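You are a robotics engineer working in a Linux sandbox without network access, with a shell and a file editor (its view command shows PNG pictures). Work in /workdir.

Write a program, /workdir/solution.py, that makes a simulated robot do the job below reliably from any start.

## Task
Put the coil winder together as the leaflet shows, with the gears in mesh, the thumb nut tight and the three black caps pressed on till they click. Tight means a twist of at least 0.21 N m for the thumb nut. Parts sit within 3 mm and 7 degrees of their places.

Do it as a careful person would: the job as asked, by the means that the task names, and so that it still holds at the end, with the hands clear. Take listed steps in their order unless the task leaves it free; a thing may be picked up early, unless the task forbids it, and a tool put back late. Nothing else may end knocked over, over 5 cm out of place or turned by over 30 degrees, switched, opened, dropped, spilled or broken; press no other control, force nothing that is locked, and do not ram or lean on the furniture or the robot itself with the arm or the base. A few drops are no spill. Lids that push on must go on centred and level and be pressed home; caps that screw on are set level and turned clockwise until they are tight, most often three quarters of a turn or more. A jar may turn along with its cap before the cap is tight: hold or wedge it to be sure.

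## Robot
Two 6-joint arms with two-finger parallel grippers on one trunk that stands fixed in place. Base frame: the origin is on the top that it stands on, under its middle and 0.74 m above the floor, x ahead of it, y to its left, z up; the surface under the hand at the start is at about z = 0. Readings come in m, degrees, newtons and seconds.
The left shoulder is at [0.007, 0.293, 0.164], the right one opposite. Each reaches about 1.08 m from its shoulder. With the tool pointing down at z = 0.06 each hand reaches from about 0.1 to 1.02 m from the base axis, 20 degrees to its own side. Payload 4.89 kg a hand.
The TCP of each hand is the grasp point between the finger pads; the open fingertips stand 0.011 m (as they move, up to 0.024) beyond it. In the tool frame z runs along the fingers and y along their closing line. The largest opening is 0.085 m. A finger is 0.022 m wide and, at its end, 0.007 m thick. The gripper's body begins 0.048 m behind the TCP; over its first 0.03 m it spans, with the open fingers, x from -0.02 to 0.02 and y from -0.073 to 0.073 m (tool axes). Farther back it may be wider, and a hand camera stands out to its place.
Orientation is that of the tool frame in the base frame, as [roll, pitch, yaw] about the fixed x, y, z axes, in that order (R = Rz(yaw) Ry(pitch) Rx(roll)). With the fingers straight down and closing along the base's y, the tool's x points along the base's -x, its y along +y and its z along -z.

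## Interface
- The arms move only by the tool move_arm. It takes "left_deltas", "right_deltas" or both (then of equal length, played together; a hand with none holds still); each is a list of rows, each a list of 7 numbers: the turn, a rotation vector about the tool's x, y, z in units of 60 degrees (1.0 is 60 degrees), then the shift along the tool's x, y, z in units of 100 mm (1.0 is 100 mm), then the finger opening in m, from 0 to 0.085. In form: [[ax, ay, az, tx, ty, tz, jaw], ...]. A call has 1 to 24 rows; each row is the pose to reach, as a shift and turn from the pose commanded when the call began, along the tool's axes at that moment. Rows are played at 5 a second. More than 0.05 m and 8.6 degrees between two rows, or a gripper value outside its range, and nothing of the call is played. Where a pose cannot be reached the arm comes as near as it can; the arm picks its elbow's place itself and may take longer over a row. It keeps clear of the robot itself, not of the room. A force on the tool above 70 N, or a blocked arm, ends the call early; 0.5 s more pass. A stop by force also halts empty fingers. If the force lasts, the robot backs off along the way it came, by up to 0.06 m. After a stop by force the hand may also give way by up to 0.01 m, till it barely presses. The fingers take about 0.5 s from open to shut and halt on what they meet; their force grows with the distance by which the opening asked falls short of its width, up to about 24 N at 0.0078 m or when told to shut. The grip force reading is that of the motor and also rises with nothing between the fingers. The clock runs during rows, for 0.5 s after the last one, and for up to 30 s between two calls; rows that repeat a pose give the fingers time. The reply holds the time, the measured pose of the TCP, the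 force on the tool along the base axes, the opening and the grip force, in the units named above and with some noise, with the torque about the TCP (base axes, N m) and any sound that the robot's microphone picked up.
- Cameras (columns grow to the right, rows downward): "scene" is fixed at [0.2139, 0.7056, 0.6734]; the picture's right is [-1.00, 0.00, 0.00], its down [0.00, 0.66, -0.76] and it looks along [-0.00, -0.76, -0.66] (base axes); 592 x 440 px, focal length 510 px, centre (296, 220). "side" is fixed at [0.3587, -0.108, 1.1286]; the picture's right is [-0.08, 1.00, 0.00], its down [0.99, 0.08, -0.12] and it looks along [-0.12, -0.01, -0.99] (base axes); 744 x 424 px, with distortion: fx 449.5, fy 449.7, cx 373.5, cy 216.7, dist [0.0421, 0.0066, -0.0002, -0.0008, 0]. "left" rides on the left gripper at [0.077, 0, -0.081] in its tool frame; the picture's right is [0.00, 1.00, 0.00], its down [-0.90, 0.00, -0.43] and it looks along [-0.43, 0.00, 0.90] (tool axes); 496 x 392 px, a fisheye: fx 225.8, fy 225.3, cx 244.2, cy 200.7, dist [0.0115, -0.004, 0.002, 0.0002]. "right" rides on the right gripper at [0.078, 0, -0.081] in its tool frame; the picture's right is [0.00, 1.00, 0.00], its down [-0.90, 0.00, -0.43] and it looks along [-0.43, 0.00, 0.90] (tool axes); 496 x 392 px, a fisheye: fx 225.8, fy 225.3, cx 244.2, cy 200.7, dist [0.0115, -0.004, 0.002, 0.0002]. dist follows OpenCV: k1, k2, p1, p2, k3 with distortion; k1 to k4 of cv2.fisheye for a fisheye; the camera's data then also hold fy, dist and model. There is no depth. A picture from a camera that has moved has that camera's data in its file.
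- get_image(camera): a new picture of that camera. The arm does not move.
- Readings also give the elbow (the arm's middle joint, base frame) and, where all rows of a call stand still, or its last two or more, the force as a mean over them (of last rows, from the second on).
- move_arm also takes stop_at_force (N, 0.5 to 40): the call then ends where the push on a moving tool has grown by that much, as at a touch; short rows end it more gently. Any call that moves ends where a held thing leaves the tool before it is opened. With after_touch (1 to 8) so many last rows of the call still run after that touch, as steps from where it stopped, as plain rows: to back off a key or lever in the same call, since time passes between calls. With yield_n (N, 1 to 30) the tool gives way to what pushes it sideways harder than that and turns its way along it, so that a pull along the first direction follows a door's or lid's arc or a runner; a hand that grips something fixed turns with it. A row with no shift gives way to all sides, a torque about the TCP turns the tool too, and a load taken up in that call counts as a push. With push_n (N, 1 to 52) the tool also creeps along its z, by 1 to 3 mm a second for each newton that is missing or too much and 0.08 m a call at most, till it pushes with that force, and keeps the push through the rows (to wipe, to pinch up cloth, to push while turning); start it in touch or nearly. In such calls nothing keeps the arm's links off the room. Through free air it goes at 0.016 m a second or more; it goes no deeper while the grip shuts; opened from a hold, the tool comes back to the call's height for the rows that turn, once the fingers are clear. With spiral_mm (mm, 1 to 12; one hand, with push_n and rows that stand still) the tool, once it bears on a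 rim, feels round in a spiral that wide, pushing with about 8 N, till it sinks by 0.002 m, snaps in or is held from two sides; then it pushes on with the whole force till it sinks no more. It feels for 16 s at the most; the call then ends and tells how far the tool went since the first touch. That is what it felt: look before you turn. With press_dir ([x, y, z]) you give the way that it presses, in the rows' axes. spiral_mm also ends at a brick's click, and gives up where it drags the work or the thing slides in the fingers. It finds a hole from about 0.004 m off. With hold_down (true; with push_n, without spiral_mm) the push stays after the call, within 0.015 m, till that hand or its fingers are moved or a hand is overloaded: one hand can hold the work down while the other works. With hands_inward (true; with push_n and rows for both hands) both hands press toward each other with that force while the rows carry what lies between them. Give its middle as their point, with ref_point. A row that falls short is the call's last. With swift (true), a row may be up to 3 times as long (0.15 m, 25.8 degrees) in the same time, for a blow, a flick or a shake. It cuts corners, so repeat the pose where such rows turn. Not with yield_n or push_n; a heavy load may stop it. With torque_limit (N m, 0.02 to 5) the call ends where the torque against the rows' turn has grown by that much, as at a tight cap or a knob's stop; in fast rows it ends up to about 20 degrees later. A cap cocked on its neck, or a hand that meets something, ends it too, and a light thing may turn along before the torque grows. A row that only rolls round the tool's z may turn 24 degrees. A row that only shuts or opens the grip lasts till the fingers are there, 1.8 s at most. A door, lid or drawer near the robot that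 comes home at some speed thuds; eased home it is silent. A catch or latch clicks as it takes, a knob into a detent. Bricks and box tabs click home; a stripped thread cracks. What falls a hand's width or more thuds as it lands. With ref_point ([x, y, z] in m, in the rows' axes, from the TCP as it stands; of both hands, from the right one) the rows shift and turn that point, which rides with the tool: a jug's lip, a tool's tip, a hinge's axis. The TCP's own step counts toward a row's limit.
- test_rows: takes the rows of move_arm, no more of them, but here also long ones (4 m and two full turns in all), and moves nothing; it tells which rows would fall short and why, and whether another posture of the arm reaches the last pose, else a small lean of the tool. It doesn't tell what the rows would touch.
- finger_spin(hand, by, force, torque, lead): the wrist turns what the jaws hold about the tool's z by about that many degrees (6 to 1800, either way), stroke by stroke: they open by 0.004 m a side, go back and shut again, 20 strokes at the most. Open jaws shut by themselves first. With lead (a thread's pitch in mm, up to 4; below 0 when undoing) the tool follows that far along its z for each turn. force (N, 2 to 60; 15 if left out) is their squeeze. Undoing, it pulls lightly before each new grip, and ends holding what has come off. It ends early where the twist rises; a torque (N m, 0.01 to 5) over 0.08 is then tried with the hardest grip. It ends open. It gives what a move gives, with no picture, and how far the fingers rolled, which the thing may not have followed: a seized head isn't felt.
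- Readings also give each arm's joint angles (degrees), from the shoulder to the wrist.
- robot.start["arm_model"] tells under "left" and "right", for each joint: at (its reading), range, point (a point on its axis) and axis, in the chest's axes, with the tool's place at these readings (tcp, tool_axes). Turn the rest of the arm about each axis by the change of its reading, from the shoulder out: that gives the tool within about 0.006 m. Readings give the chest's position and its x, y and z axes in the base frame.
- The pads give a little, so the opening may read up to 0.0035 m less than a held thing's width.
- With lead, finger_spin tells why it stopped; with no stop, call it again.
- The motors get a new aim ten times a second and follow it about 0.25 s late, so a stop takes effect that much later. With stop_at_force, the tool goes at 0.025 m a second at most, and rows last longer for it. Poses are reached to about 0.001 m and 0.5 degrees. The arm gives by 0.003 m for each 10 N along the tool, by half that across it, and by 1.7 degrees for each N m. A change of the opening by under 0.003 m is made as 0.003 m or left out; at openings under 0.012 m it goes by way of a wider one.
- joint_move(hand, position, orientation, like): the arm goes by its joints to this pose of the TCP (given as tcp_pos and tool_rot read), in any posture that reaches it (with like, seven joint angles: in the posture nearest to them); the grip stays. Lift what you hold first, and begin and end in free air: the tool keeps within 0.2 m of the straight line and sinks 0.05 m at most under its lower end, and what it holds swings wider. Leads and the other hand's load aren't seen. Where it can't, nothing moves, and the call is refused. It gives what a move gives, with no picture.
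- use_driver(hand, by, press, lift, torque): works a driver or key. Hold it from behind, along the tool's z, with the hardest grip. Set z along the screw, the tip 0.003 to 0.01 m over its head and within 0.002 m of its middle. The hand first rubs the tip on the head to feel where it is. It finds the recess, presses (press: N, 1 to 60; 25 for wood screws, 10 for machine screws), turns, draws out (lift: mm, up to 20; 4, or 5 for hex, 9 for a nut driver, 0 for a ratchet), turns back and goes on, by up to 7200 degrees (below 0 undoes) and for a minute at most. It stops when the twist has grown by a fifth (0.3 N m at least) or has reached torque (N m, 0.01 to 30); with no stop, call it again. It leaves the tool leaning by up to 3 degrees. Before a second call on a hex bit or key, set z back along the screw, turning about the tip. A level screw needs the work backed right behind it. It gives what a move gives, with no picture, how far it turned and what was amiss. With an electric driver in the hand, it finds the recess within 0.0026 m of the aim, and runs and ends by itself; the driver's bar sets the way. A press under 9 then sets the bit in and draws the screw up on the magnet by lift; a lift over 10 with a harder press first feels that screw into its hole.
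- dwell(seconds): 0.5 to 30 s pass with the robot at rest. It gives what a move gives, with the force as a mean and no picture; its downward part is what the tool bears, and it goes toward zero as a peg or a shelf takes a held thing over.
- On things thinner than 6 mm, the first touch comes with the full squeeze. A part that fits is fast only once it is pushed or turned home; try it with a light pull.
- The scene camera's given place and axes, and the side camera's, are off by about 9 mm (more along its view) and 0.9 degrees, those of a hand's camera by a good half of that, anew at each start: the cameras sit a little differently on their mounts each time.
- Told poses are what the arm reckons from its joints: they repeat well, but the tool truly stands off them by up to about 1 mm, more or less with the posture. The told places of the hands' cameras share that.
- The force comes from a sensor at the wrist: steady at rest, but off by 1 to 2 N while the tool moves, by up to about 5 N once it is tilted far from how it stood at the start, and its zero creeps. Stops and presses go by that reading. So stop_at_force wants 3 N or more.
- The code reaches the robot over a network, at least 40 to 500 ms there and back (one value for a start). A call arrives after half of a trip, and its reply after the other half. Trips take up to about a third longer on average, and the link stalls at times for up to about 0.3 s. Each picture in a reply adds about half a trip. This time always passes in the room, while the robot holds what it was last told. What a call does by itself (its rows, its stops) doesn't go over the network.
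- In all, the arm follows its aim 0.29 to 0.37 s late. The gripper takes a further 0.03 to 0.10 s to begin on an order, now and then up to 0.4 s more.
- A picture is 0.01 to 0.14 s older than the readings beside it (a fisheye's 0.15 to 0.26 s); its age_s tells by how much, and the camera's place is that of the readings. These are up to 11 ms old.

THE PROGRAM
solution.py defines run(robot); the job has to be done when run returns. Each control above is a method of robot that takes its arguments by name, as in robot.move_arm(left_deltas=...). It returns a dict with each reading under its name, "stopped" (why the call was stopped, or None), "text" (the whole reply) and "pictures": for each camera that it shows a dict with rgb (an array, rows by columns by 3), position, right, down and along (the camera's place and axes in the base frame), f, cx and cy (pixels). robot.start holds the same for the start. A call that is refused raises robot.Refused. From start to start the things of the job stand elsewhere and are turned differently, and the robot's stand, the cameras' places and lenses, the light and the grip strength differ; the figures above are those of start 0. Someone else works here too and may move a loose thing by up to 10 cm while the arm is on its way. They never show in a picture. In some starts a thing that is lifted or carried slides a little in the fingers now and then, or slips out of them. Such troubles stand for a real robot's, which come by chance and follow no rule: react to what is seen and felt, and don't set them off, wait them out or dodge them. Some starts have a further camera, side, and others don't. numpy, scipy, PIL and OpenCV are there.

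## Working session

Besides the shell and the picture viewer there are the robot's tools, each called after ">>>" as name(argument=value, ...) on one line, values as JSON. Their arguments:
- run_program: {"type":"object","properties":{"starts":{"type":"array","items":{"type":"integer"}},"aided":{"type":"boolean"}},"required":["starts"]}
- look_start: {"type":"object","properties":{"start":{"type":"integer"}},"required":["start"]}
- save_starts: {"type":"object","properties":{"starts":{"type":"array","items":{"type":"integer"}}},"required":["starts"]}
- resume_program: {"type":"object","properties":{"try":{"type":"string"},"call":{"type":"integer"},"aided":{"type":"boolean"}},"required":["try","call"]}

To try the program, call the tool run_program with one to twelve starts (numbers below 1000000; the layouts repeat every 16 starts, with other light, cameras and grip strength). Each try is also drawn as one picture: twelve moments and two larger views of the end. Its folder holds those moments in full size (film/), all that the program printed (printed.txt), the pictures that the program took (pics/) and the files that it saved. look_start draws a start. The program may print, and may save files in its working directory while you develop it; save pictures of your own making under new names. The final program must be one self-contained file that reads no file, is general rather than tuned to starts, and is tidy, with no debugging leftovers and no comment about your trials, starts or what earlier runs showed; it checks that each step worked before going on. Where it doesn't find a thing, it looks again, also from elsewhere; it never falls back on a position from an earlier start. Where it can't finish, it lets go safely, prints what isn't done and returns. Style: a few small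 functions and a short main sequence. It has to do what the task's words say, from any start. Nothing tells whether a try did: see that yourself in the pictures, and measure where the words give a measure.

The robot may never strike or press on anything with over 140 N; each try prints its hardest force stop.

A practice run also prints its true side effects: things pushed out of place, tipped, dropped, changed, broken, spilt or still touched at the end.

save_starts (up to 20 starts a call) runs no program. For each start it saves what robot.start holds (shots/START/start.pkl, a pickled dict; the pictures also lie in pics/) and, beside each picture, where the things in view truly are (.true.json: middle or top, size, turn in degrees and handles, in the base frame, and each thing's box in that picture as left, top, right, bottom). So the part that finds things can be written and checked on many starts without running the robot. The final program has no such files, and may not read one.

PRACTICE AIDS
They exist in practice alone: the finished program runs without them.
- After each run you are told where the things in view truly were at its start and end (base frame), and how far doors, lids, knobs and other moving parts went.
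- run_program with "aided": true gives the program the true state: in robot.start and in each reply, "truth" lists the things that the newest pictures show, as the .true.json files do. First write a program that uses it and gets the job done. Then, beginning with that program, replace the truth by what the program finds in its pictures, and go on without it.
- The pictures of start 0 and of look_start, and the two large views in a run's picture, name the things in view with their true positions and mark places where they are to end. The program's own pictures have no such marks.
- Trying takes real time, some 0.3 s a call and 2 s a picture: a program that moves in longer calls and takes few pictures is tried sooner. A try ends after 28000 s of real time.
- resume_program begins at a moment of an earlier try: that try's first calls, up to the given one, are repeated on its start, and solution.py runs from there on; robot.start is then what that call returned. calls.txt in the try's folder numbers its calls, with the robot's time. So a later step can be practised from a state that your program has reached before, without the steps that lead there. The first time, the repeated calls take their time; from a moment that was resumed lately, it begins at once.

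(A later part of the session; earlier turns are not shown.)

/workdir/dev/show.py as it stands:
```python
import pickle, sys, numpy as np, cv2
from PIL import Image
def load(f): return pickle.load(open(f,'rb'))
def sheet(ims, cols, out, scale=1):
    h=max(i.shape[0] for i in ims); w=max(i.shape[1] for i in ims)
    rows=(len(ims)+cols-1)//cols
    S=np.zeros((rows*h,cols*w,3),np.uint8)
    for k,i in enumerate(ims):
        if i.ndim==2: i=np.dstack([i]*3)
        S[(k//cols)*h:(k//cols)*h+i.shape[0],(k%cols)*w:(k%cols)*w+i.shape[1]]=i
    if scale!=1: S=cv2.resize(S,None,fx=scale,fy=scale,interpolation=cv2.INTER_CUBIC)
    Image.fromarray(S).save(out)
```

View /workdir/runs/010_start10/film.png

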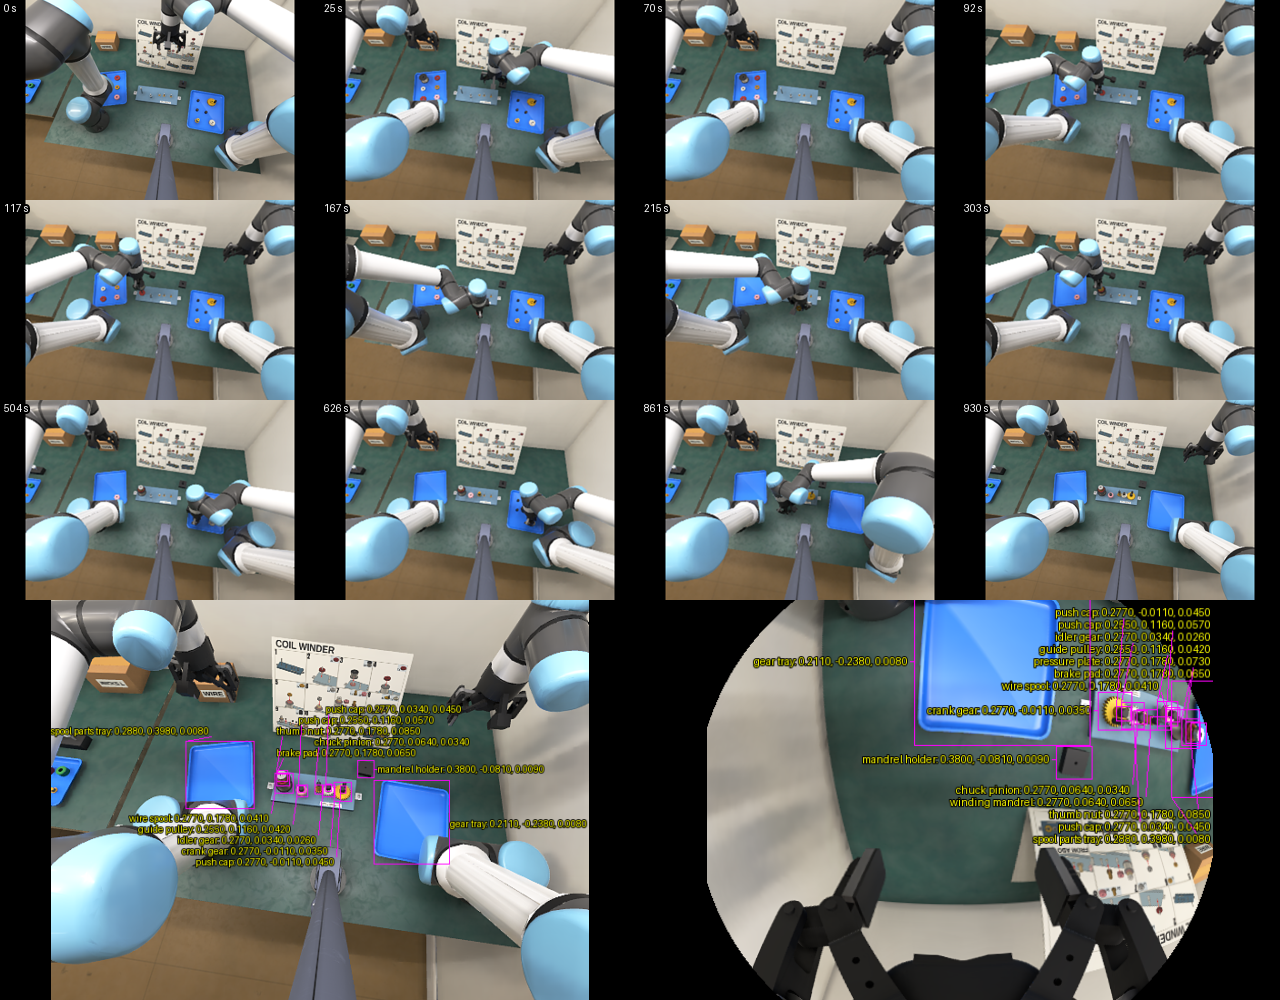

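```bash
cd /workdir/dev; cat build.sh; cat p1_head.py p2_view.py p3_hand.py
```

```text
#!/bin/bash
cd /workdir/dev; cat p1_head.py p2_view.py p3_hand.py p4_base.py p5_parts.py p6_pick.py "$@" > ../solution.py; python -m pyflakes ../solution.py 2>/dev/null; python -c "import ast;ast.parse(open('/workdir/solution.py').read())"
"""Assembles the coil winder in the order of its leaflet. Lengths in metres, angles in degrees."""
from dataclasses import dataclass

import cv2
import numpy as np
from scipy.ndimage import map_coordinates
from scipy.optimize import least_squares
from scipy.spatial.transform import Rotation

UP = np.array([0.0, 0.0, 1.0])
OPEN = 0.085
CLEAR = 0.135                     # height of the TCP at which an empty hand clears all the work


class Trouble(Exception):
    """A step did not work out."""


def turn(yaw):
    return Rotation.from_euler("z", yaw, degrees=True)


def heading(yaw):
    return np.array([np.cos(np.radians(yaw)), np.sin(np.radians(yaw)), 0.0])


def bearing(vector):
    return np.degrees(np.arctan2(vector[1], vector[0]))


def wrap(angle, period=360.0):
    return (angle + period / 2) % period - period / 2


def at_height(point, z):
    return np.array([point[0], point[1], z])


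def apart(a, b):
    return np.hypot(a[0] - b[0], a[1] - b[1])



# ---------------------------------------------------------------- pictures

LENS = np.array([0.0, -0.0346, -0.1062])      # the lens as seen from the TCP, along the camera's axes


class View:
    """A picture of a hand's fisheye camera, whose place follows from the TCP and the camera's mount."""

    def __init__(self, picture, tcp, mount):
        self.rgb = picture["rgb"].astype(np.float32)
        self.focal = np.array([picture["f"], picture["fy"]])
        self.middle = np.array([picture["cx"], picture["cy"]])
        self.bend = np.r_[np.asarray(picture["dist"])[::-1], 1.0]
        self.tcp = tcp
        self.told_axes = Rotation.from_matrix(np.array([picture[k] for k in ("right", "down", "along")]).T)
        self.remount(mount)

    def remount(self, mount):
        self.place = self.tcp + self.told_axes.apply(LENS + mount[:3])
        self.axes = (self.told_axes * Rotation.from_rotvec(mount[3:6])).as_matrix()

    def pixels(self, points):
        q = (points - self.place) @ self.axes
        across = np.hypot(q[..., 0], q[..., 1]) + 1e-12
        angle = np.arctan2(across, q[..., 2])
        return self.middle + self.focal * q[..., :2] * (angle * np.polyval(self.bend, angle ** 2) / across)[..., None]

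    def free(self, pixels):
        """Which pixels lie in the picture, clear of the open gripper."""
        x, y = np.moveaxis((pixels - self.middle) / self.focal, -1, 0)
        return (np.hypot(x, y) < 1.03) & (pixels[..., 1] > 4) & ((y < 0.08) | ((abs(x) < 0.26) & (y < 0.55)))

    def colours(self, pixels):
        where = [pixels[..., 1], pixels[..., 0]]
        return np.stack([map_coordinates(self.rgb[..., c], where, order=1, mode="nearest") for c in range(3)], -1)

    def plan(self, centre, half, step):
        """The level plane through centre as seen from above: its points, colours and what is in sight."""
        ticks = np.arange(-round(half / step), round(half / step) + 1) * step
        points = centre + np.stack([*np.meshgrid(ticks, ticks), np.zeros((len(ticks),) * 2)], -1)
        pixels = self.pixels(points)
        return points, self.colours(pixels), self.free(pixels)

    def edges(self, points, tangents, reach):
        """The sharpest change of colour within reach pixels across each point of an outline."""
        start = self.pixels(points)
        along = self.pixels(points + 1e-4 * tangents) - start
        normals = along[:, ::-1] * [1, -1] / np.linalg.norm(along, axis=1)[:, None]
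        steps = np.arange(-reach - 1.0, reach + 1.01, 0.25)
        line = self.colours(start[:, None] + steps[:, None] * normals[:, None])
        change = np.linalg.norm(line[:, 6:] - line[:, :-6], axis=2)
        steps = steps[3:-3]
        best = np.clip(change.argmax(1), 1, len(steps) - 2)
        before, peak, after = (change[np.arange(len(best)), best + k] for k in (-1, 0, 1))
        shift = steps[best] + 0.125 * (before - after) / np.minimum(before - 2 * peak + after, -1e-6)
        found = (peak > 7) & (peak >= np.maximum(before, after)) & self.free(start)
        return start + shift[:, None] * normals, normals, found

    def misfit(self, points, edges):
        pixels, normals, found = edges
        return ((self.pixels(points) - pixels) * normals).sum(1)[found]


def circle(radius, z, count=48):
    angles = np.arange(count) * 2 * np.pi / count
    out = np.stack([np.cos(angles), np.sin(angles), 0 * angles], 1)
    return radius * out + z * UP, np.cross(UP, out)


def line(a, b, z, count):
    a, b = at_height(a, z), at_height(b, z)
    return np.linspace(a, b, count), np.tile((b - a) / np.linalg.norm(b - a), (count, 1))


def joined(outlines):
    return tuple(np.concatenate(parts) for parts in zip(*outlines))


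def placed(outline, pose):
    """An outline (points and tangents) put at a pose: x, y, z and yaw."""
    return turn(pose[3]).apply(outline[0]) + pose[:3], turn(pose[3]).apply(outline[1])


def edge_field(colours, seen, blur):
    """The direction of the edge at each point as a complex number of twice its angle; near 0 without an edge."""
    smooth = cv2.GaussianBlur(colours, (0, 0), blur)
    slope = cv2.Sobel(smooth, cv2.CV_32F, 1, 0) + 1j * cv2.Sobel(smooth, cv2.CV_32F, 0, 1)
    field = (slope ** 2).sum(2)
    return seen * field / (abs(field) + (40.0 / blur) ** 2)


def outline_match(field, outline, step):
    """How well an outline, put down at each point of a plan, lies along the edges there (1 at best)."""
    points, tangents = outline
    cells = np.round(points[:, :2] / step).astype(int)
    half = abs(cells).max()
    kernel = np.zeros((2 * half + 1,) * 2, complex)
    np.add.at(kernel, (cells[:, 1] + half, cells[:, 0] + half), -(tangents[:, 0] + 1j * tangents[:, 1]) ** 2)
    return sum(cv2.filter2D(part(field).astype(np.float32), -1, part(kernel).astype(np.float32),
                            borderType=cv2.BORDER_CONSTANT) for part in (np.real, np.imag)) / len(points)


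def search(view, outline, foot, half, yaws, step):
    """The pose near foot at which an outline lies best along the edges of a picture."""
    level = foot + np.median(outline[0][:, 2]) * UP
    points, colours, seen = view.plan(level, half + 1.5 * abs(outline[0][:, :2]).max(), step)
    field = edge_field(colours, seen, 1.5)
    near = abs(points - level).max(2) <= half
    scores = []
    for yaw in yaws:
        marks, tangents = placed(outline, np.r_[foot, yaw])
        rays = marks - view.place
        marks = view.place + rays * (level[2] - view.place[2]) / rays[:, 2:]
        scores.append(np.where(near, outline_match(field, (marks - level, tangents), step), -1.0))
    which, row, column = np.unravel_index(np.argmax(scores), np.shape(scores))
    return np.r_[points[row, column, :2], foot[2], yaws[which]]


def settle(view, outline, pose, reaches, doubt):
    """Slides an outline onto the edges near it, by about doubt; gives its pose, the edges and the share that fits."""
    shift = np.zeros(4)
    for reach in reaches:
        edges = view.edges(*placed(outline, pose + shift * doubt), reach)
        shift = least_squares(lambda s: np.r_[view.misfit(placed(outline, pose + s * doubt)[0], edges), 0.5 * s],
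                              shift, loss="cauchy", f_scale=reach / 6, max_nfev=12).x
    pose = pose + shift * doubt
    return pose, edges, np.sum(abs(view.misfit(placed(outline, pose)[0], edges)) < 0.8) / len(outline[0])


# ---------------------------------------------------------------- hands

def tool(yaw, lean=0.0):
    """Fingers down with the camera behind them as seen along yaw; lean swings the wrist that way."""
    return Rotation.from_euler("ZY", [yaw, 180.0 + lean], degrees=True)


def fingertips(opening):
    """How far the fingertips stand beyond the TCP."""
    return 0.011 + 0.93 * (np.sqrt(0.05715 ** 2 - (opening / 2 - 0.0049) ** 2) - 0.04304)


class Hand:
    def __init__(self, robot, side):
        self.robot, self.side = robot, side
        self.root = at_height(robot.start["arm_model"][side]["point"][0], 0.0)
        self.outward = np.sign(self.root[1])
        self.mount = np.zeros(6)      # correction to the told place of its camera
        self.base = None              # pose of the winder's base as this hand finds it
        self.load = np.zeros(3)       # foot of the part that it holds, in the tool frame
        self.jaw = OPEN
        self.read(robot.start)

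    def read(self, reply):
        self.text = reply["text"]
        self.pos = np.array(reply[self.side + "_tcp_pos"], float)
        self.rot = Rotation.from_euler("xyz", reply[self.side + "_tool_rot"], degrees=True)
        self.force = np.array(reply[self.side + "_contact_force"], float)
        self.width = reply[self.side + "_gripper_width"]
        self.yaw = wrap(bearing(self.rot.apply([0, 1, 0])) - 90.0 + 30 * self.outward) - 30 * self.outward
        self.lean = -np.degrees(np.arcsin(self.rot.apply(UP) @ heading(self.yaw)))
        return reply["stopped"]

    @property
    def foot(self):
        return self.pos + self.rot.apply(self.load)

    def on_base(self, place):
        return self.base[:3] + turn(self.base[3]).apply(place)

    def play(self, poses, **options):
        """Plays poses given in the base frame; tells why the call was stopped, if it was."""
        back = self.rot.inv()
        rows = [[*(back * rot).as_rotvec(degrees=True) / 60, *back.apply(pos - self.pos) * 10, self.jaw]
                for pos, rot in poses]
        return self.read(self.robot.move_arm(**{self.side + "_deltas": np.array(rows).tolist()}, **options))

    def move(self, pos, yaw=None, lean=0.0, step=0.035, **options):
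        """Goes along a straight line; tells why it was stopped, if it was."""
        goal = np.r_[pos, self.yaw if yaw is None else yaw, lean]
        while True:
            start = np.r_[self.pos, self.yaw, self.lean]
            way = goal - start
            count = int(max(np.linalg.norm(way[:3]) / step, np.linalg.norm(way[3:]) / 8.0)) + 1
            marks = start + way * np.minimum(np.arange(1, count + 2) / count, 1)[:24, None]
            stopped = self.play([(m[:3], tool(*m[3:])) for m in marks], **options)
            if stopped or count < 24 or "out of reach" in self.text:
                return stopped

    def travel(self, pos, yaw, lean=0.0, height=CLEAR):
        """Up, across and down."""
        height = max(height, pos[2])
        if self.pos[2] < height - 0.003:
            self.move(at_height(self.pos, height), lean=self.lean)
        self.move(at_height(pos, max(height, min(self.pos[2], pos[2] + 0.03))), yaw, lean)
        if self.pos[2] > pos[2] + 0.003:
            self.move(pos, yaw, lean)

    def still(self, rows=3, **options):
        return self.play([(self.pos, self.rot)] * rows, **options)

    def grip(self, opening):
        self.jaw = float(np.clip(opening, 0.0, OPEN))
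        return self.still()

    def look(self):
        return View(self.robot.get_image(camera=self.side)["pictures"][self.side], self.pos, self.mount)

    def park(self):
        self.jaw = OPEN
        self.travel(np.array([0.37, 0.025 + 0.315 * self.outward, 0.30]), 0.0)

    def cramped(self, pos, lean):
        """Would the arm fold up on itself here, or its elbow swing out sideways beyond its own foot?"""
        wrist = pos - 0.242 * tool(bearing(pos - self.root), lean).apply(UP) - self.root
        reach = np.hypot(*wrist[:2])
        if reach < 0.256:
            return True
        swing = np.arcsin(0.134 / reach)
        out = reach * np.cos(swing) - 0.1 * np.cos(np.radians(lean))
        up = wrist[2] - 0.164 - 0.09 * np.sin(np.radians(lean))
        span = np.hypot(out, up)
        rise = np.arctan2(up, out) + np.arccos(min((0.425 ** 2 + span ** 2 - 0.392 ** 2) / (0.85 * span), 1.0))
        return self.outward * 0.425 * np.cos(rise) * np.sin(np.radians(bearing(wrist)) + self.outward * swing) > 0.062
```

```bash
cd /workdir/dev; cat p4_base.py p5_parts.py
```

```text
# ---------------------------------------------------------------- the base of the winder

DECK = 0.014


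def base_outline():
    """Edges of the base plate, its label and its washers; x runs from the spool to the crank."""
    length, width, z = 0.1344, 0.0543, 0.012
    return joined([line((-0.125, width), (0.125, width), z, 40), line((-0.125, -width), (0.015, -width), z, 24),
                   line((0.103, -width), (0.127, -width), z, 6), line((0.03, -0.0385), (0.09, -0.0385), DECK, 12),
                   *(line((x, 0.018 * s), (x, 0.05 * s), z, 8) for x in (-length, length) for s in (-1, 1)),
                   *(line((x, -0.049), (x, -0.0415), DECK, 3) for x in (0.025, 0.0955))])


def base_edges(view, around, half, yaws):
    """The base as one picture shows it: its pose and edges, or None."""
    pose = search(view, base_outline(), at_height(around, 0.0), half, yaws, 0.002)
    pose, edges, share = settle(view, base_outline(), pose, (7, 4, 2), [0.01, 0.01, 0.01, 3.0])
    return (pose, edges) if share > 0.35 else None


def calibrate(views, sightings):
    """The camera's mount and the base's pose that agree best with all pictures."""
    points = base_outline()
    start = np.r_[np.zeros(6), sightings[0][0][[0, 1, 3]]]

    def misfit(x):
        there = placed(points, [x[6], x[7], 0.0, x[8]])[0]
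        for view in views:
            view.remount(x[:6])
        return np.concatenate([view.misfit(there, seen[1]) for view, seen in zip(views, sightings)] + [20 * x[:6]])

    for loss, scale in (("soft_l1", 1.0), ("cauchy", 0.3)):
        fit = least_squares(misfit, start, loss=loss, f_scale=scale, x_scale=[1e-3] * 8 + [0.3], max_nfev=30)
        start = fit.x
    return fit.x[:6], np.array([fit.x[6], fit.x[7], 0.0, fit.x[8]]), np.median(abs(fit.fun))


def find_base(hand):
    """Finds the base, and from pictures of it how this hand's camera sits on its mount."""
    for x, y in ((0.38, 0.0), (0.38, 0.12), (0.38, -0.12)):
        hand.travel(np.array([x, y, 0.28]), 0.0)
        views = [hand.look()]
        sightings = [base_edges(views[0], (x - 0.08, y), 0.16, np.arange(-130.0, -49.0, 2.0))]
        if sightings[0] is None:
            continue
        rough = sightings[0][0]
        near, far = -0.095 * hand.outward, 0.03 * hand.outward
        for along, yaw in ((far, -90), (near, -90), (near, 0), (far, 0), (far, 90), (near, 90)):
            hand.travel(at_height(rough, 0.0) + turn(rough[3]).apply([along, 0.03 * (yaw == 0), CLEAR]), yaw)
            view = hand.look()
            sighting = base_edges(view, rough, 0.03, rough[3] + np.array([-2.0, 0.0, 2.0]))
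            if sighting:
                views.append(view)
                sightings.append(sighting)
        mount, base, misfit = calibrate(views, sightings)
        if len(views) >= 5 and misfit < 0.5:
            hand.mount, hand.base = mount, base
            return
    raise Trouble("the base was not found")


# ---------------------------------------------------------------- the parts

TRAY = 0.004
PAINTS = {
    "red": lambda r, g, b: r > 1.9 * g,
    "yellow": lambda r, g, b: (r > 0.95 * g) & (r < 1.6 * g) & (b < 0.88 * g) & (r > 80),
    "brass": lambda r, g, b: (r > 0.95 * g) & (r < 1.6 * g) & ((b < 0.88 * g) | (g > 215)) & (r > 80),
    "pink": lambda r, g, b: (r > 0.97 * g) & (r < 1.6 * g) & (b > 0.92 * g) & (b < 1.2 * g) & (r > 150),
    "white": lambda r, g, b: (abs(r - g) < 0.11 * g) & (abs(b - g) < 0.13 * g) & (g > 85),
    "black": lambda r, g, b: (r + b > 1.89 * g) & (r < 1.25 * g) & (b < 130),
    "blue": lambda r, g, b: (r < 0.92 * g) & (b > 1.08 * g),
    "ground": lambda r, g, b: r < 0.9 * g,
}


@dataclass
class Part:
    name: str
    paint: str
    radius: float                 # of the face that shows from above
    face: float                   # height of that face above the part's foot
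    rims: tuple                   # its sharp edges
    width: float                  # where the fingers take it
    tips: float                   # height of the fingertips above its foot
    lobes: tuple = None           # number, radius and height of its teeth or corners
    skirt: tuple = None           # edges at its foot, which show only from their own side


def rims(*circles):
    return joined([circle(radius, z, round(radius * 2000) + 12) for radius, z in circles])


def square(half, z):
    corners = [half * np.sqrt(2) * heading(yaw) for yaw in range(0, 361, 90)]
    return joined([line(0.9 * a + 0.1 * b, 0.1 * a + 0.9 * b, z, 14) for a, b in zip(corners, corners[1:])])


HUB = rims((0.0097, 0.02), (0.0043, 0.02))
PAD = Part("brake pad", "red", 0.02, 0.008, rims((0.0198, 0.008), (0.0047, 0.008)), 0.04, 0.0015)
SPOOL = Part("spool", "black", 0.027, 0.04, rims((0.0267, 0.04), (0.005, 0.04)), 0.054, 0.022)
PLATE = Part("pressure plate", "yellow", 0.016, 0.008, rims((0.0156, 0.008), (0.0047, 0.008)), 0.032, 0.0015)
NUT = Part("thumb nut", "white", 0.015, 0.016, rims((0.0147, 0.016), (0.0045, 0.016)), 0.03, 0.004)
PULLEY = Part("guide pulley", "pink", 0.017, 0.014, rims((0.0171, 0.014), (0.0044, 0.014)), 0.034, 0.0015)
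PINION = Part("chuck pinion", "brass", 0.008, 0.036, rims((0.008, 0.036), (0.0034, 0.036)), 0.016, 0.018,
              (12, 0.012, 0.01))
IDLER = Part("idler gear", "white", 0.018, 0.012, HUB, 0.02, 0.0115, (18, 0.018, 0.01))
CRANK = Part("crank gear", "yellow", 0.026, 0.012, HUB, 0.056, 0.002, (26, 0.026, 0.01))
CAP = Part("cap", "black", 0.0085, 0.014, rims((0.0084, 0.0138)), 0.017, 0.003, skirt=rims((0.0083, 0.0)))
MANDREL = Part("mandrel", "black", 0.024, 0.018, square(0.0238, 0.018), 0.004, 0.032,
               (4, 0.029, 0.018), square(0.0238, 0.0))


def painted(colours, paint):
    return PAINTS[paint](*np.moveaxis(colours, -1, 0))


def ring(view, centre, radius, z):
    return view.colours(view.pixels(circle(radius, z, 360)[0] + centre[:3]))


def phase(view, part, foot):
    """The bearing of one of the part's teeth or corners."""
    if not part.lobes:
        return 0.0
    count, radius, z = part.lobes
    within, across, beyond = (ring(view, foot, share * radius, z) for share in (0.78, 1.0, 1.3))
    return -np.degrees(np.angle(np.fft.fft(across @ np.median(within - beyond, 0))[count])) / count


def patches(view, part, centre, half, step):
    """Where a patch of the part's size and colour lies near centre, and how well it stands out."""
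    points, colours, seen = view.plan(centre + part.face * UP, half + 0.05, step)
    ticks = np.arange(-round(0.05 / step), round(0.05 / step) + 1) * step
    out = np.hypot(*np.meshgrid(ticks, ticks))
    inside = (out < part.radius) & (out >= (0.0 if part is CAP else 0.004))
    around = abs(out - 1.2 * part.radius - 0.007) < 0.004
    score = cv2.filter2D((painted(colours, part.paint) & seen).astype(np.float32), -1,
                         inside / inside.sum() - around / around.sum())
    score *= seen & (abs(points - centre)[..., :2].max(2) <= half)
    for _ in range(12):
        best = np.unravel_index(score.argmax(), score.shape)
        if score[best] < 0.35:
            return
        yield at_height(points[best], centre[2]), score[best]
        score[np.linalg.norm(points - points[best], axis=2) < 1.8 * part.radius] = 0.0


def outline_of(view, part, pose):
    """The edges of a part that show in this view."""
    if part.skirt is None:
        return part.rims
    points, tangents = placed(part.skirt, pose)
    sight = (view.place - points) / np.linalg.norm(view.place - points, axis=1)[:, None]
    facing = (np.cross(tangents, UP) * sight).sum(1) > 0.1
    return joined([part.rims, (part.skirt[0][facing], part.skirt[1][facing])])


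def measure(view, part, foot, reach, doubt):
    """The pose of a part that stands within reach of foot, and the share of its edges that is found there."""
    yaw = phase(view, part, foot)
    outline = outline_of(view, part, np.r_[foot, yaw])
    pose = search(view, outline, foot, reach, yaw + np.array([0, -5, 5] if part is MANDREL else [0]), 0.0007)
    pose, _, share = settle(view, outline, pose, (2.5, 2, 1.5), [*doubt, 2.0])
    return np.r_[pose[:3], phase(view, part, pose)], share


def loose(view, part, centre, half, step):
    """Likely places of a loose part near centre, each with its merit (1 at best), the likeliest first."""
    found = []
    for foot, stands_out in patches(view, part, at_height(centre, TRAY), half, step):
        if painted(ring(view, foot, part.radius + 0.03, 0.0), "ground").mean() < 0.55:
            continue
        in_tray = painted(ring(view, foot, 1.2 * part.radius + 0.008, 0.0), "blue").mean() > 0.4
        pose, share = measure(view, part, at_height(foot, TRAY * in_tray), 0.009, (0.004, 0.004, 0.00001))
        found.append((pose, share * stands_out))
    return sorted(found, key=lambda sight: -sight[1])
```

```bash
cd /workdir/dev; cat p6_pick.py e7.py spy.py common.py
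```

```text
# ---------------------------------------------------------------- finding and taking parts

LIFT = 0.06


def outlooks(hand, part):
    """Pictures of the bench from one place after another."""
    side = 0.025 + 0.315 * hand.outward
    places = [(0.37, side, 0.0), (0.40, hand.base[1], 0.0), (0.37, side, 90.0), (0.37, side, -90.0),
              (0.40, hand.base[1], 90.0), (0.40, hand.base[1], -90.0)]
    for x, y, yaw in places[1:] if part is MANDREL else places:
        hand.travel(np.array([x, y, 0.30]), yaw)
        yield hand.look()


def off_base(hand, view, part, pose):
    """Is this a part of its own, rather than something that stands on the base?"""
    face = pose[:3] + part.face * UP
    for z in (DECK, 0.04, 0.07, 0.094):
        seen = face + (view.place - face) * (z - face[2]) / (view.place[2] - face[2])
        u, v, _ = turn(-hand.base[3]).apply(seen - hand.base[:3])
        if abs(u) < 0.14 and abs(v) < (0.055 if z == DECK else 0.03):
            return False
    return True


def candidates(hand, part):
    """Places where the part seems to lie: clear sightings at once, doubtful ones after all outlooks."""
    doubtful = []
    for view in outlooks(hand, part):
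        found = [sight for sight in loose(view, part, view.place, 0.3, 0.002) if off_base(hand, view, part, sight[0])]
        if found and found[0][1] > 0.55:
            yield found.pop(0)[0]
        doubtful += found
    for pose, merit in sorted(doubtful, key=lambda sight: -sight[1])[:3]:
        if merit > 0.35:
            yield pose


def grasp_pose(part, foot, yaw, lean):
    """Where the TCP has to be; a leaning finger takes the part near its lowest corner."""
    aside = 0.008 * min(lean / 30.0, 1.0)
    contact = foot[:3] + (part.tips + (0.011 - aside) * np.sin(np.radians(lean))) * UP
    return contact + tool(yaw, lean).apply([aside, 0.0, -fingertips(part.width)])


def lean_for(hand, foot):
    """How far the wrist has to lean away from the arm's foot to reach a part."""
    if not hand.cramped(at_height(foot, CLEAR), 0.0):
        return 0.0
    return next((lean for lean in range(6, 46, 2) if not hand.cramped(at_height(foot, 0.1), lean)), 46)


def depot(hand):
    return hand.on_base([0.0, -0.115, 0.0]) - [0.0, 0.03 * hand.outward, 0.0]


def hover(hand, part, pose):
    """Goes over a part and looks again, following it if it has moved; gives its pose and the hand's angles, or None."""
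    for _ in range(3):
        lean = lean_for(hand, pose)
        yaw = bearing(pose[:3] - hand.root)
        above = grasp_pose(part, pose, yaw, lean) - LIFT * tool(yaw, lean).apply(UP)
        hand.jaw = min(part.width + 0.014, OPEN) if False else OPEN
        if lean:
            if hand.lean < 3:
                hand.travel(at_height(depot(hand), CLEAR), yaw, lean)
            hand.travel(above, yaw, lean, height=0.1)
        else:
            hand.travel(above, yaw)
        view = hand.look()
        found = [p for p, merit in loose(view, part, pose, 0.11, 0.0012) if merit > 0.45 and off_base(hand, view, part, p)]
        if not found:
            break
        aim, pose = pose, min(found, key=lambda p: apart(p, pose))
        if apart(aim, pose) < 0.012:
            return pose, yaw, lean, view
    if hand.lean > 3:
        hand.travel(at_height(depot(hand), 0.1), hand.yaw, hand.lean, height=0.1)


def take(hand, part, pose, yaw, lean):
    hand.jaw = min(part.width + 0.014, OPEN)
    grasp = grasp_pose(part, pose, yaw, lean)
    hand.move(grasp - 0.03 * tool(yaw, lean).apply(UP), yaw, lean)
    if hand.move(grasp, yaw, lean, stop_at_force=5):
        raise Trouble(f"the fingers met something beside the {part.name}")
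    hand.grip(0.0365 if part is PAD else part.width - 0.01)
    hand.load = hand.rot.inv().apply(pose[:3] - hand.pos + (part is MANDREL) * 0.004 * UP) * [1, 0, 1]
    hand.look()
    hand.move(hand.pos + (0.1 - hand.pos[2] if lean else LIFT + 0.01) * UP, yaw, lean)
    if abs(hand.width - part.width) > 0.0045:
        raise Trouble(f"the {part.name} is not in the hand")


def release(hand, part, rise=LIFT):
    hand.grip(part.width + 0.014)
    hand.move(hand.pos + rise * UP, lean=hand.lean)


def pick(hand, part):
    for pose in candidates(hand, part):
        sight = hover(hand, part, pose)
        if sight and sight[2]:
            take(hand, part, *sight[:3])
            spot = depot(hand)
            hand.travel(spot - hand.rot.apply(hand.load) + 0.012 * UP, sight[1], sight[2], height=0.1)
            hand.move(hand.pos - 0.015 * UP, lean=sight[2], stop_at_force=3)
            release(hand, part)
            hand.move(at_height(hand.pos, CLEAR))
            sight = hover(hand, part, np.r_[spot, 0.0])
        if sight:
            take(hand, part, *sight[:3])
            return sight
    raise Trouble(f"the {part.name} was not found")


def set_on(hand, part, u, v, top, seat, low=0.0):
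    yaw = hand.base[3] + 180
    def tcp(z): return hand.on_base([u, v, z]) - tool(yaw).apply(hand.load)
    hand.travel(tcp(top + 0.012), yaw, height=max(CLEAR, tcp(top + 0.012)[2]))
    hand.look()
    goal = tcp(seat - 0.003); goal[2] = max(goal[2], low)
    hand.move(goal, yaw, stop_at_force=4)
    note('foot', hand.foot[2], 'seat', seat)
    if hand.foot[2] > top - 0.004 and part not in (NUT, CAP):
        hand.still(push_n=8, spiral_mm=4); note('foot', hand.foot[2])
    return tcp

def done(hand, part):
    release(hand, part, max(LIFT, 0.11 - hand.pos[2])); hand.jaw = OPEN; hand.still(2); hand.look()

def twist(hand, by, push=3):
    n = int(abs(by) / 3)
    hand.play([(hand.pos, tool(hand.yaw + by * (k + 1) / n)) for k in range(n)], push_n=push); note('foot', hand.foot[2])

def run(robot):
    L, R = Hand(robot, 'left'), Hand(robot, 'right')
    L.park(); R.park()
    for h in (R, L):
        find_base(h); note(h.side, h.mount, h.base)
        if h is R: h.park()
    S = (-0.0976, 0.0, 0.088)
    for part, seat in ((PAD, 0.014), (SPOOL, 0.022), (PAD, 0.062), (PLATE, 0.070)):
        robot.tag = part.name; note(part.name, pick(L, part)[:3]); set_on(L, part, *S, seat, 0.043); done(L, part)
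    robot.tag = 'nut'; pick(L, NUT); set_on(L, NUT, *S, 0.078)
    for k in range(3):
        L.read(robot.finger_spin(hand='left', by=1800, force=24, torque=0.3, lead=2.0)); note(L.text[-600:]); L.look()
        if 'tight' in L.text or 'twist' in L.text: break
    done(L, NUT); L.park()
    robot.tag = 'pinion'; pick(R, PINION); set_on(R, PINION, 0.0162, 0, 0.030, 0.0155); done(R, PINION); R.park()
    robot.tag = 'pulley'; pick(L, PULLEY); set_on(L, PULLEY, -0.0356, -0.022, 0.059, 0.0355); done(L, PULLEY); L.park()
    for part, u in ((IDLER, 0.0467), (CRANK, 0.0912)):
        robot.tag = part.name; pick(R, part); tcp = set_on(R, part, u, 0, 0.046, 0.0155)
        for by in (24, -48):
            if R.foot[2] > 0.02: twist(R, by)
        R.move(tcp(0.012), stop_at_force=4); note('foot', R.foot[2]); done(R, part)
    for u, v, top in ((-0.0356, -0.022, 0.059), (0.0467, 0, 0.046), (0.0912, 0, 0.046)):
        robot.tag = 'cap'; pick(R, CAP); set_on(R, CAP, u, v, top, top - 0.012)
        R.still(8, push_n=15); note('foot', R.foot[2]); R.still(8, push_n=30); note('foot', R.foot[2]); done(R, CAP)
    robot.tag = 'mandrel'; pick(R, MANDREL); set_on(R, MANDREL, 0.0162, 0, 0.0515, 0.0375); done(R, MANDREL); R.park()


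import pickle, time as _time
np.set_printoptions(suppress=True, linewidth=200, precision=4)
_LOG = open('log.txt', 'w')
def note(*a):
    print('#', *a, file=_LOG, flush=True)
class Spy:
    def __init__(self, robot):
        self.r, self.start, self.Refused, self.n, self.truth, self.hands, self.tag = robot, robot.start, robot.Refused, 0, {}, {}, ''
    def __getattr__(self, name):
        f = getattr(self.r, name)
        def call(**k):
            import sys
            self.n += 1
            fr = sys._getframe(1); who = []
            while fr and fr.f_code.co_name not in ('run', 'job', 'main'):
                if fr.f_code.co_name not in ('play', 'move', 'still', '<listcomp>', '<genexpr>', '<lambda>'): who.append(fr.f_code.co_name)
                fr = fr.f_back
            r = f(**k)
            side = k.get('camera') or k.get('hand') or ('left' if 'left_deltas' in k else 'right' if 'right_deltas' in k else self.side)
            self.side = side
            opts = {a: b for a, b in k.items() if 'deltas' not in a and a not in ('camera', 'hand')}
            if name == 'get_image':
                h = self.hands.get(side)
                pickle.dump(dict(pic=r['pictures'][side], p=h.pos, R=h.rot.as_matrix(), truth=r.get('truth'), w=h.width, mount=h.mount, side=side, base=h.base, load=h.load, who=who, tag=self.tag), open(f'{self.n:03d}.pkl', 'wb'))
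                new = []
                for t in r.get('truth') or []:
                    key = (t['name'], tuple(t['centre']), t['tilt'])
                    if key not in self.truth and self.truth: new.append(f"{t['name']} {[round(c*1e3) for c in t['centre']]} yaw {t['yaw']} tilt {t['tilt']}")
                for t in r.get('truth') or []: self.truth[t['name'], tuple(t['centre']), t['tilt']] = 1
                print(f"{self.n} {side[0]} LOOK {'<'.join(who[1:3])} {'; '.join(new)}", file=_LOG, flush=True)
            elif name != 'test_rows':
                extra = ' '.join(l for l in r['text'].split('\n') if not l.startswith(('left_', 'right_', 'chest', 'time_s', 'head pan', 'left joints', 'right joints')))
                e = r[side + '_tool_rot']; R = Rotation.from_euler('xyz', e, degrees=True)
                print(f"{self.n} {side[0]} {r['time_s']:.0f}s {'<'.join(who[:2])} {name if name != 'move_arm' else ''}{opts or ''} p={(np.array(r[side + '_tcp_pos']) * 1e3).round(1)} y={wrap(bearing(R.apply([0, 1, 0])) - 90):.1f} t={np.degrees(np.arccos(-R.apply(UP)[2])):.1f} F={r[side + '_contact_force']} Tz={r[side + '_ft_torque'][2]} w={r[side + '_gripper_width'] * 1e3:.1f} g={r[side + '_gripper_force']} {extra.replace('the commanded pose', '').replace('the force on the tool changed by as much as was asked;  now lies on the row', 'FORCE').replace(chr(39) + 's line, as far along as the tool got', '')[:400]}", file=_LOG, flush=True)
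            return r
        return call
_init = Hand.__init__
def _hand_init(self, robot, side):
    _init(self, robot, side); robot.hands[side] = self
Hand.__init__ = _hand_init
_run = run
def run(robot):
    _run(Spy(robot))
import sys,pickle,json,glob,os,time; sys.path.insert(0,'/workdir/dev')
from show import *
np.set_printoptions(suppress=True,precision=4,linewidth=200)
STARTS=[1,2,3,4,5,6,8,9,10,11,13,15]
def use(*names):
    g=sys._getframe(1).f_globals
    for f in names or ('p1_head','p2_view','p3_hand','p4_base','p5_parts'): exec(compile(open(f'/workdir/dev/{f}.py').read(),f,'exec'),g)
def crop(d,v,c,h=60,k=2):
    px=v.pixels(np.asarray(c,float)).round().astype(int)
    im=np.pad(d['pic']['rgb'],((h,h),(h,h),(0,0)))[px[1]:px[1]+2*h,px[0]:px[0]+2*h][::-1,::-1]
    return cv2.resize(im,None,fx=k,fy=k,interpolation=cv2.INTER_CUBIC)
def viewof(d,mount=None):
    return sys._getframe(1).f_globals['View'](d['pic'],d['p'],d['mount'] if mount is None else mount)
```

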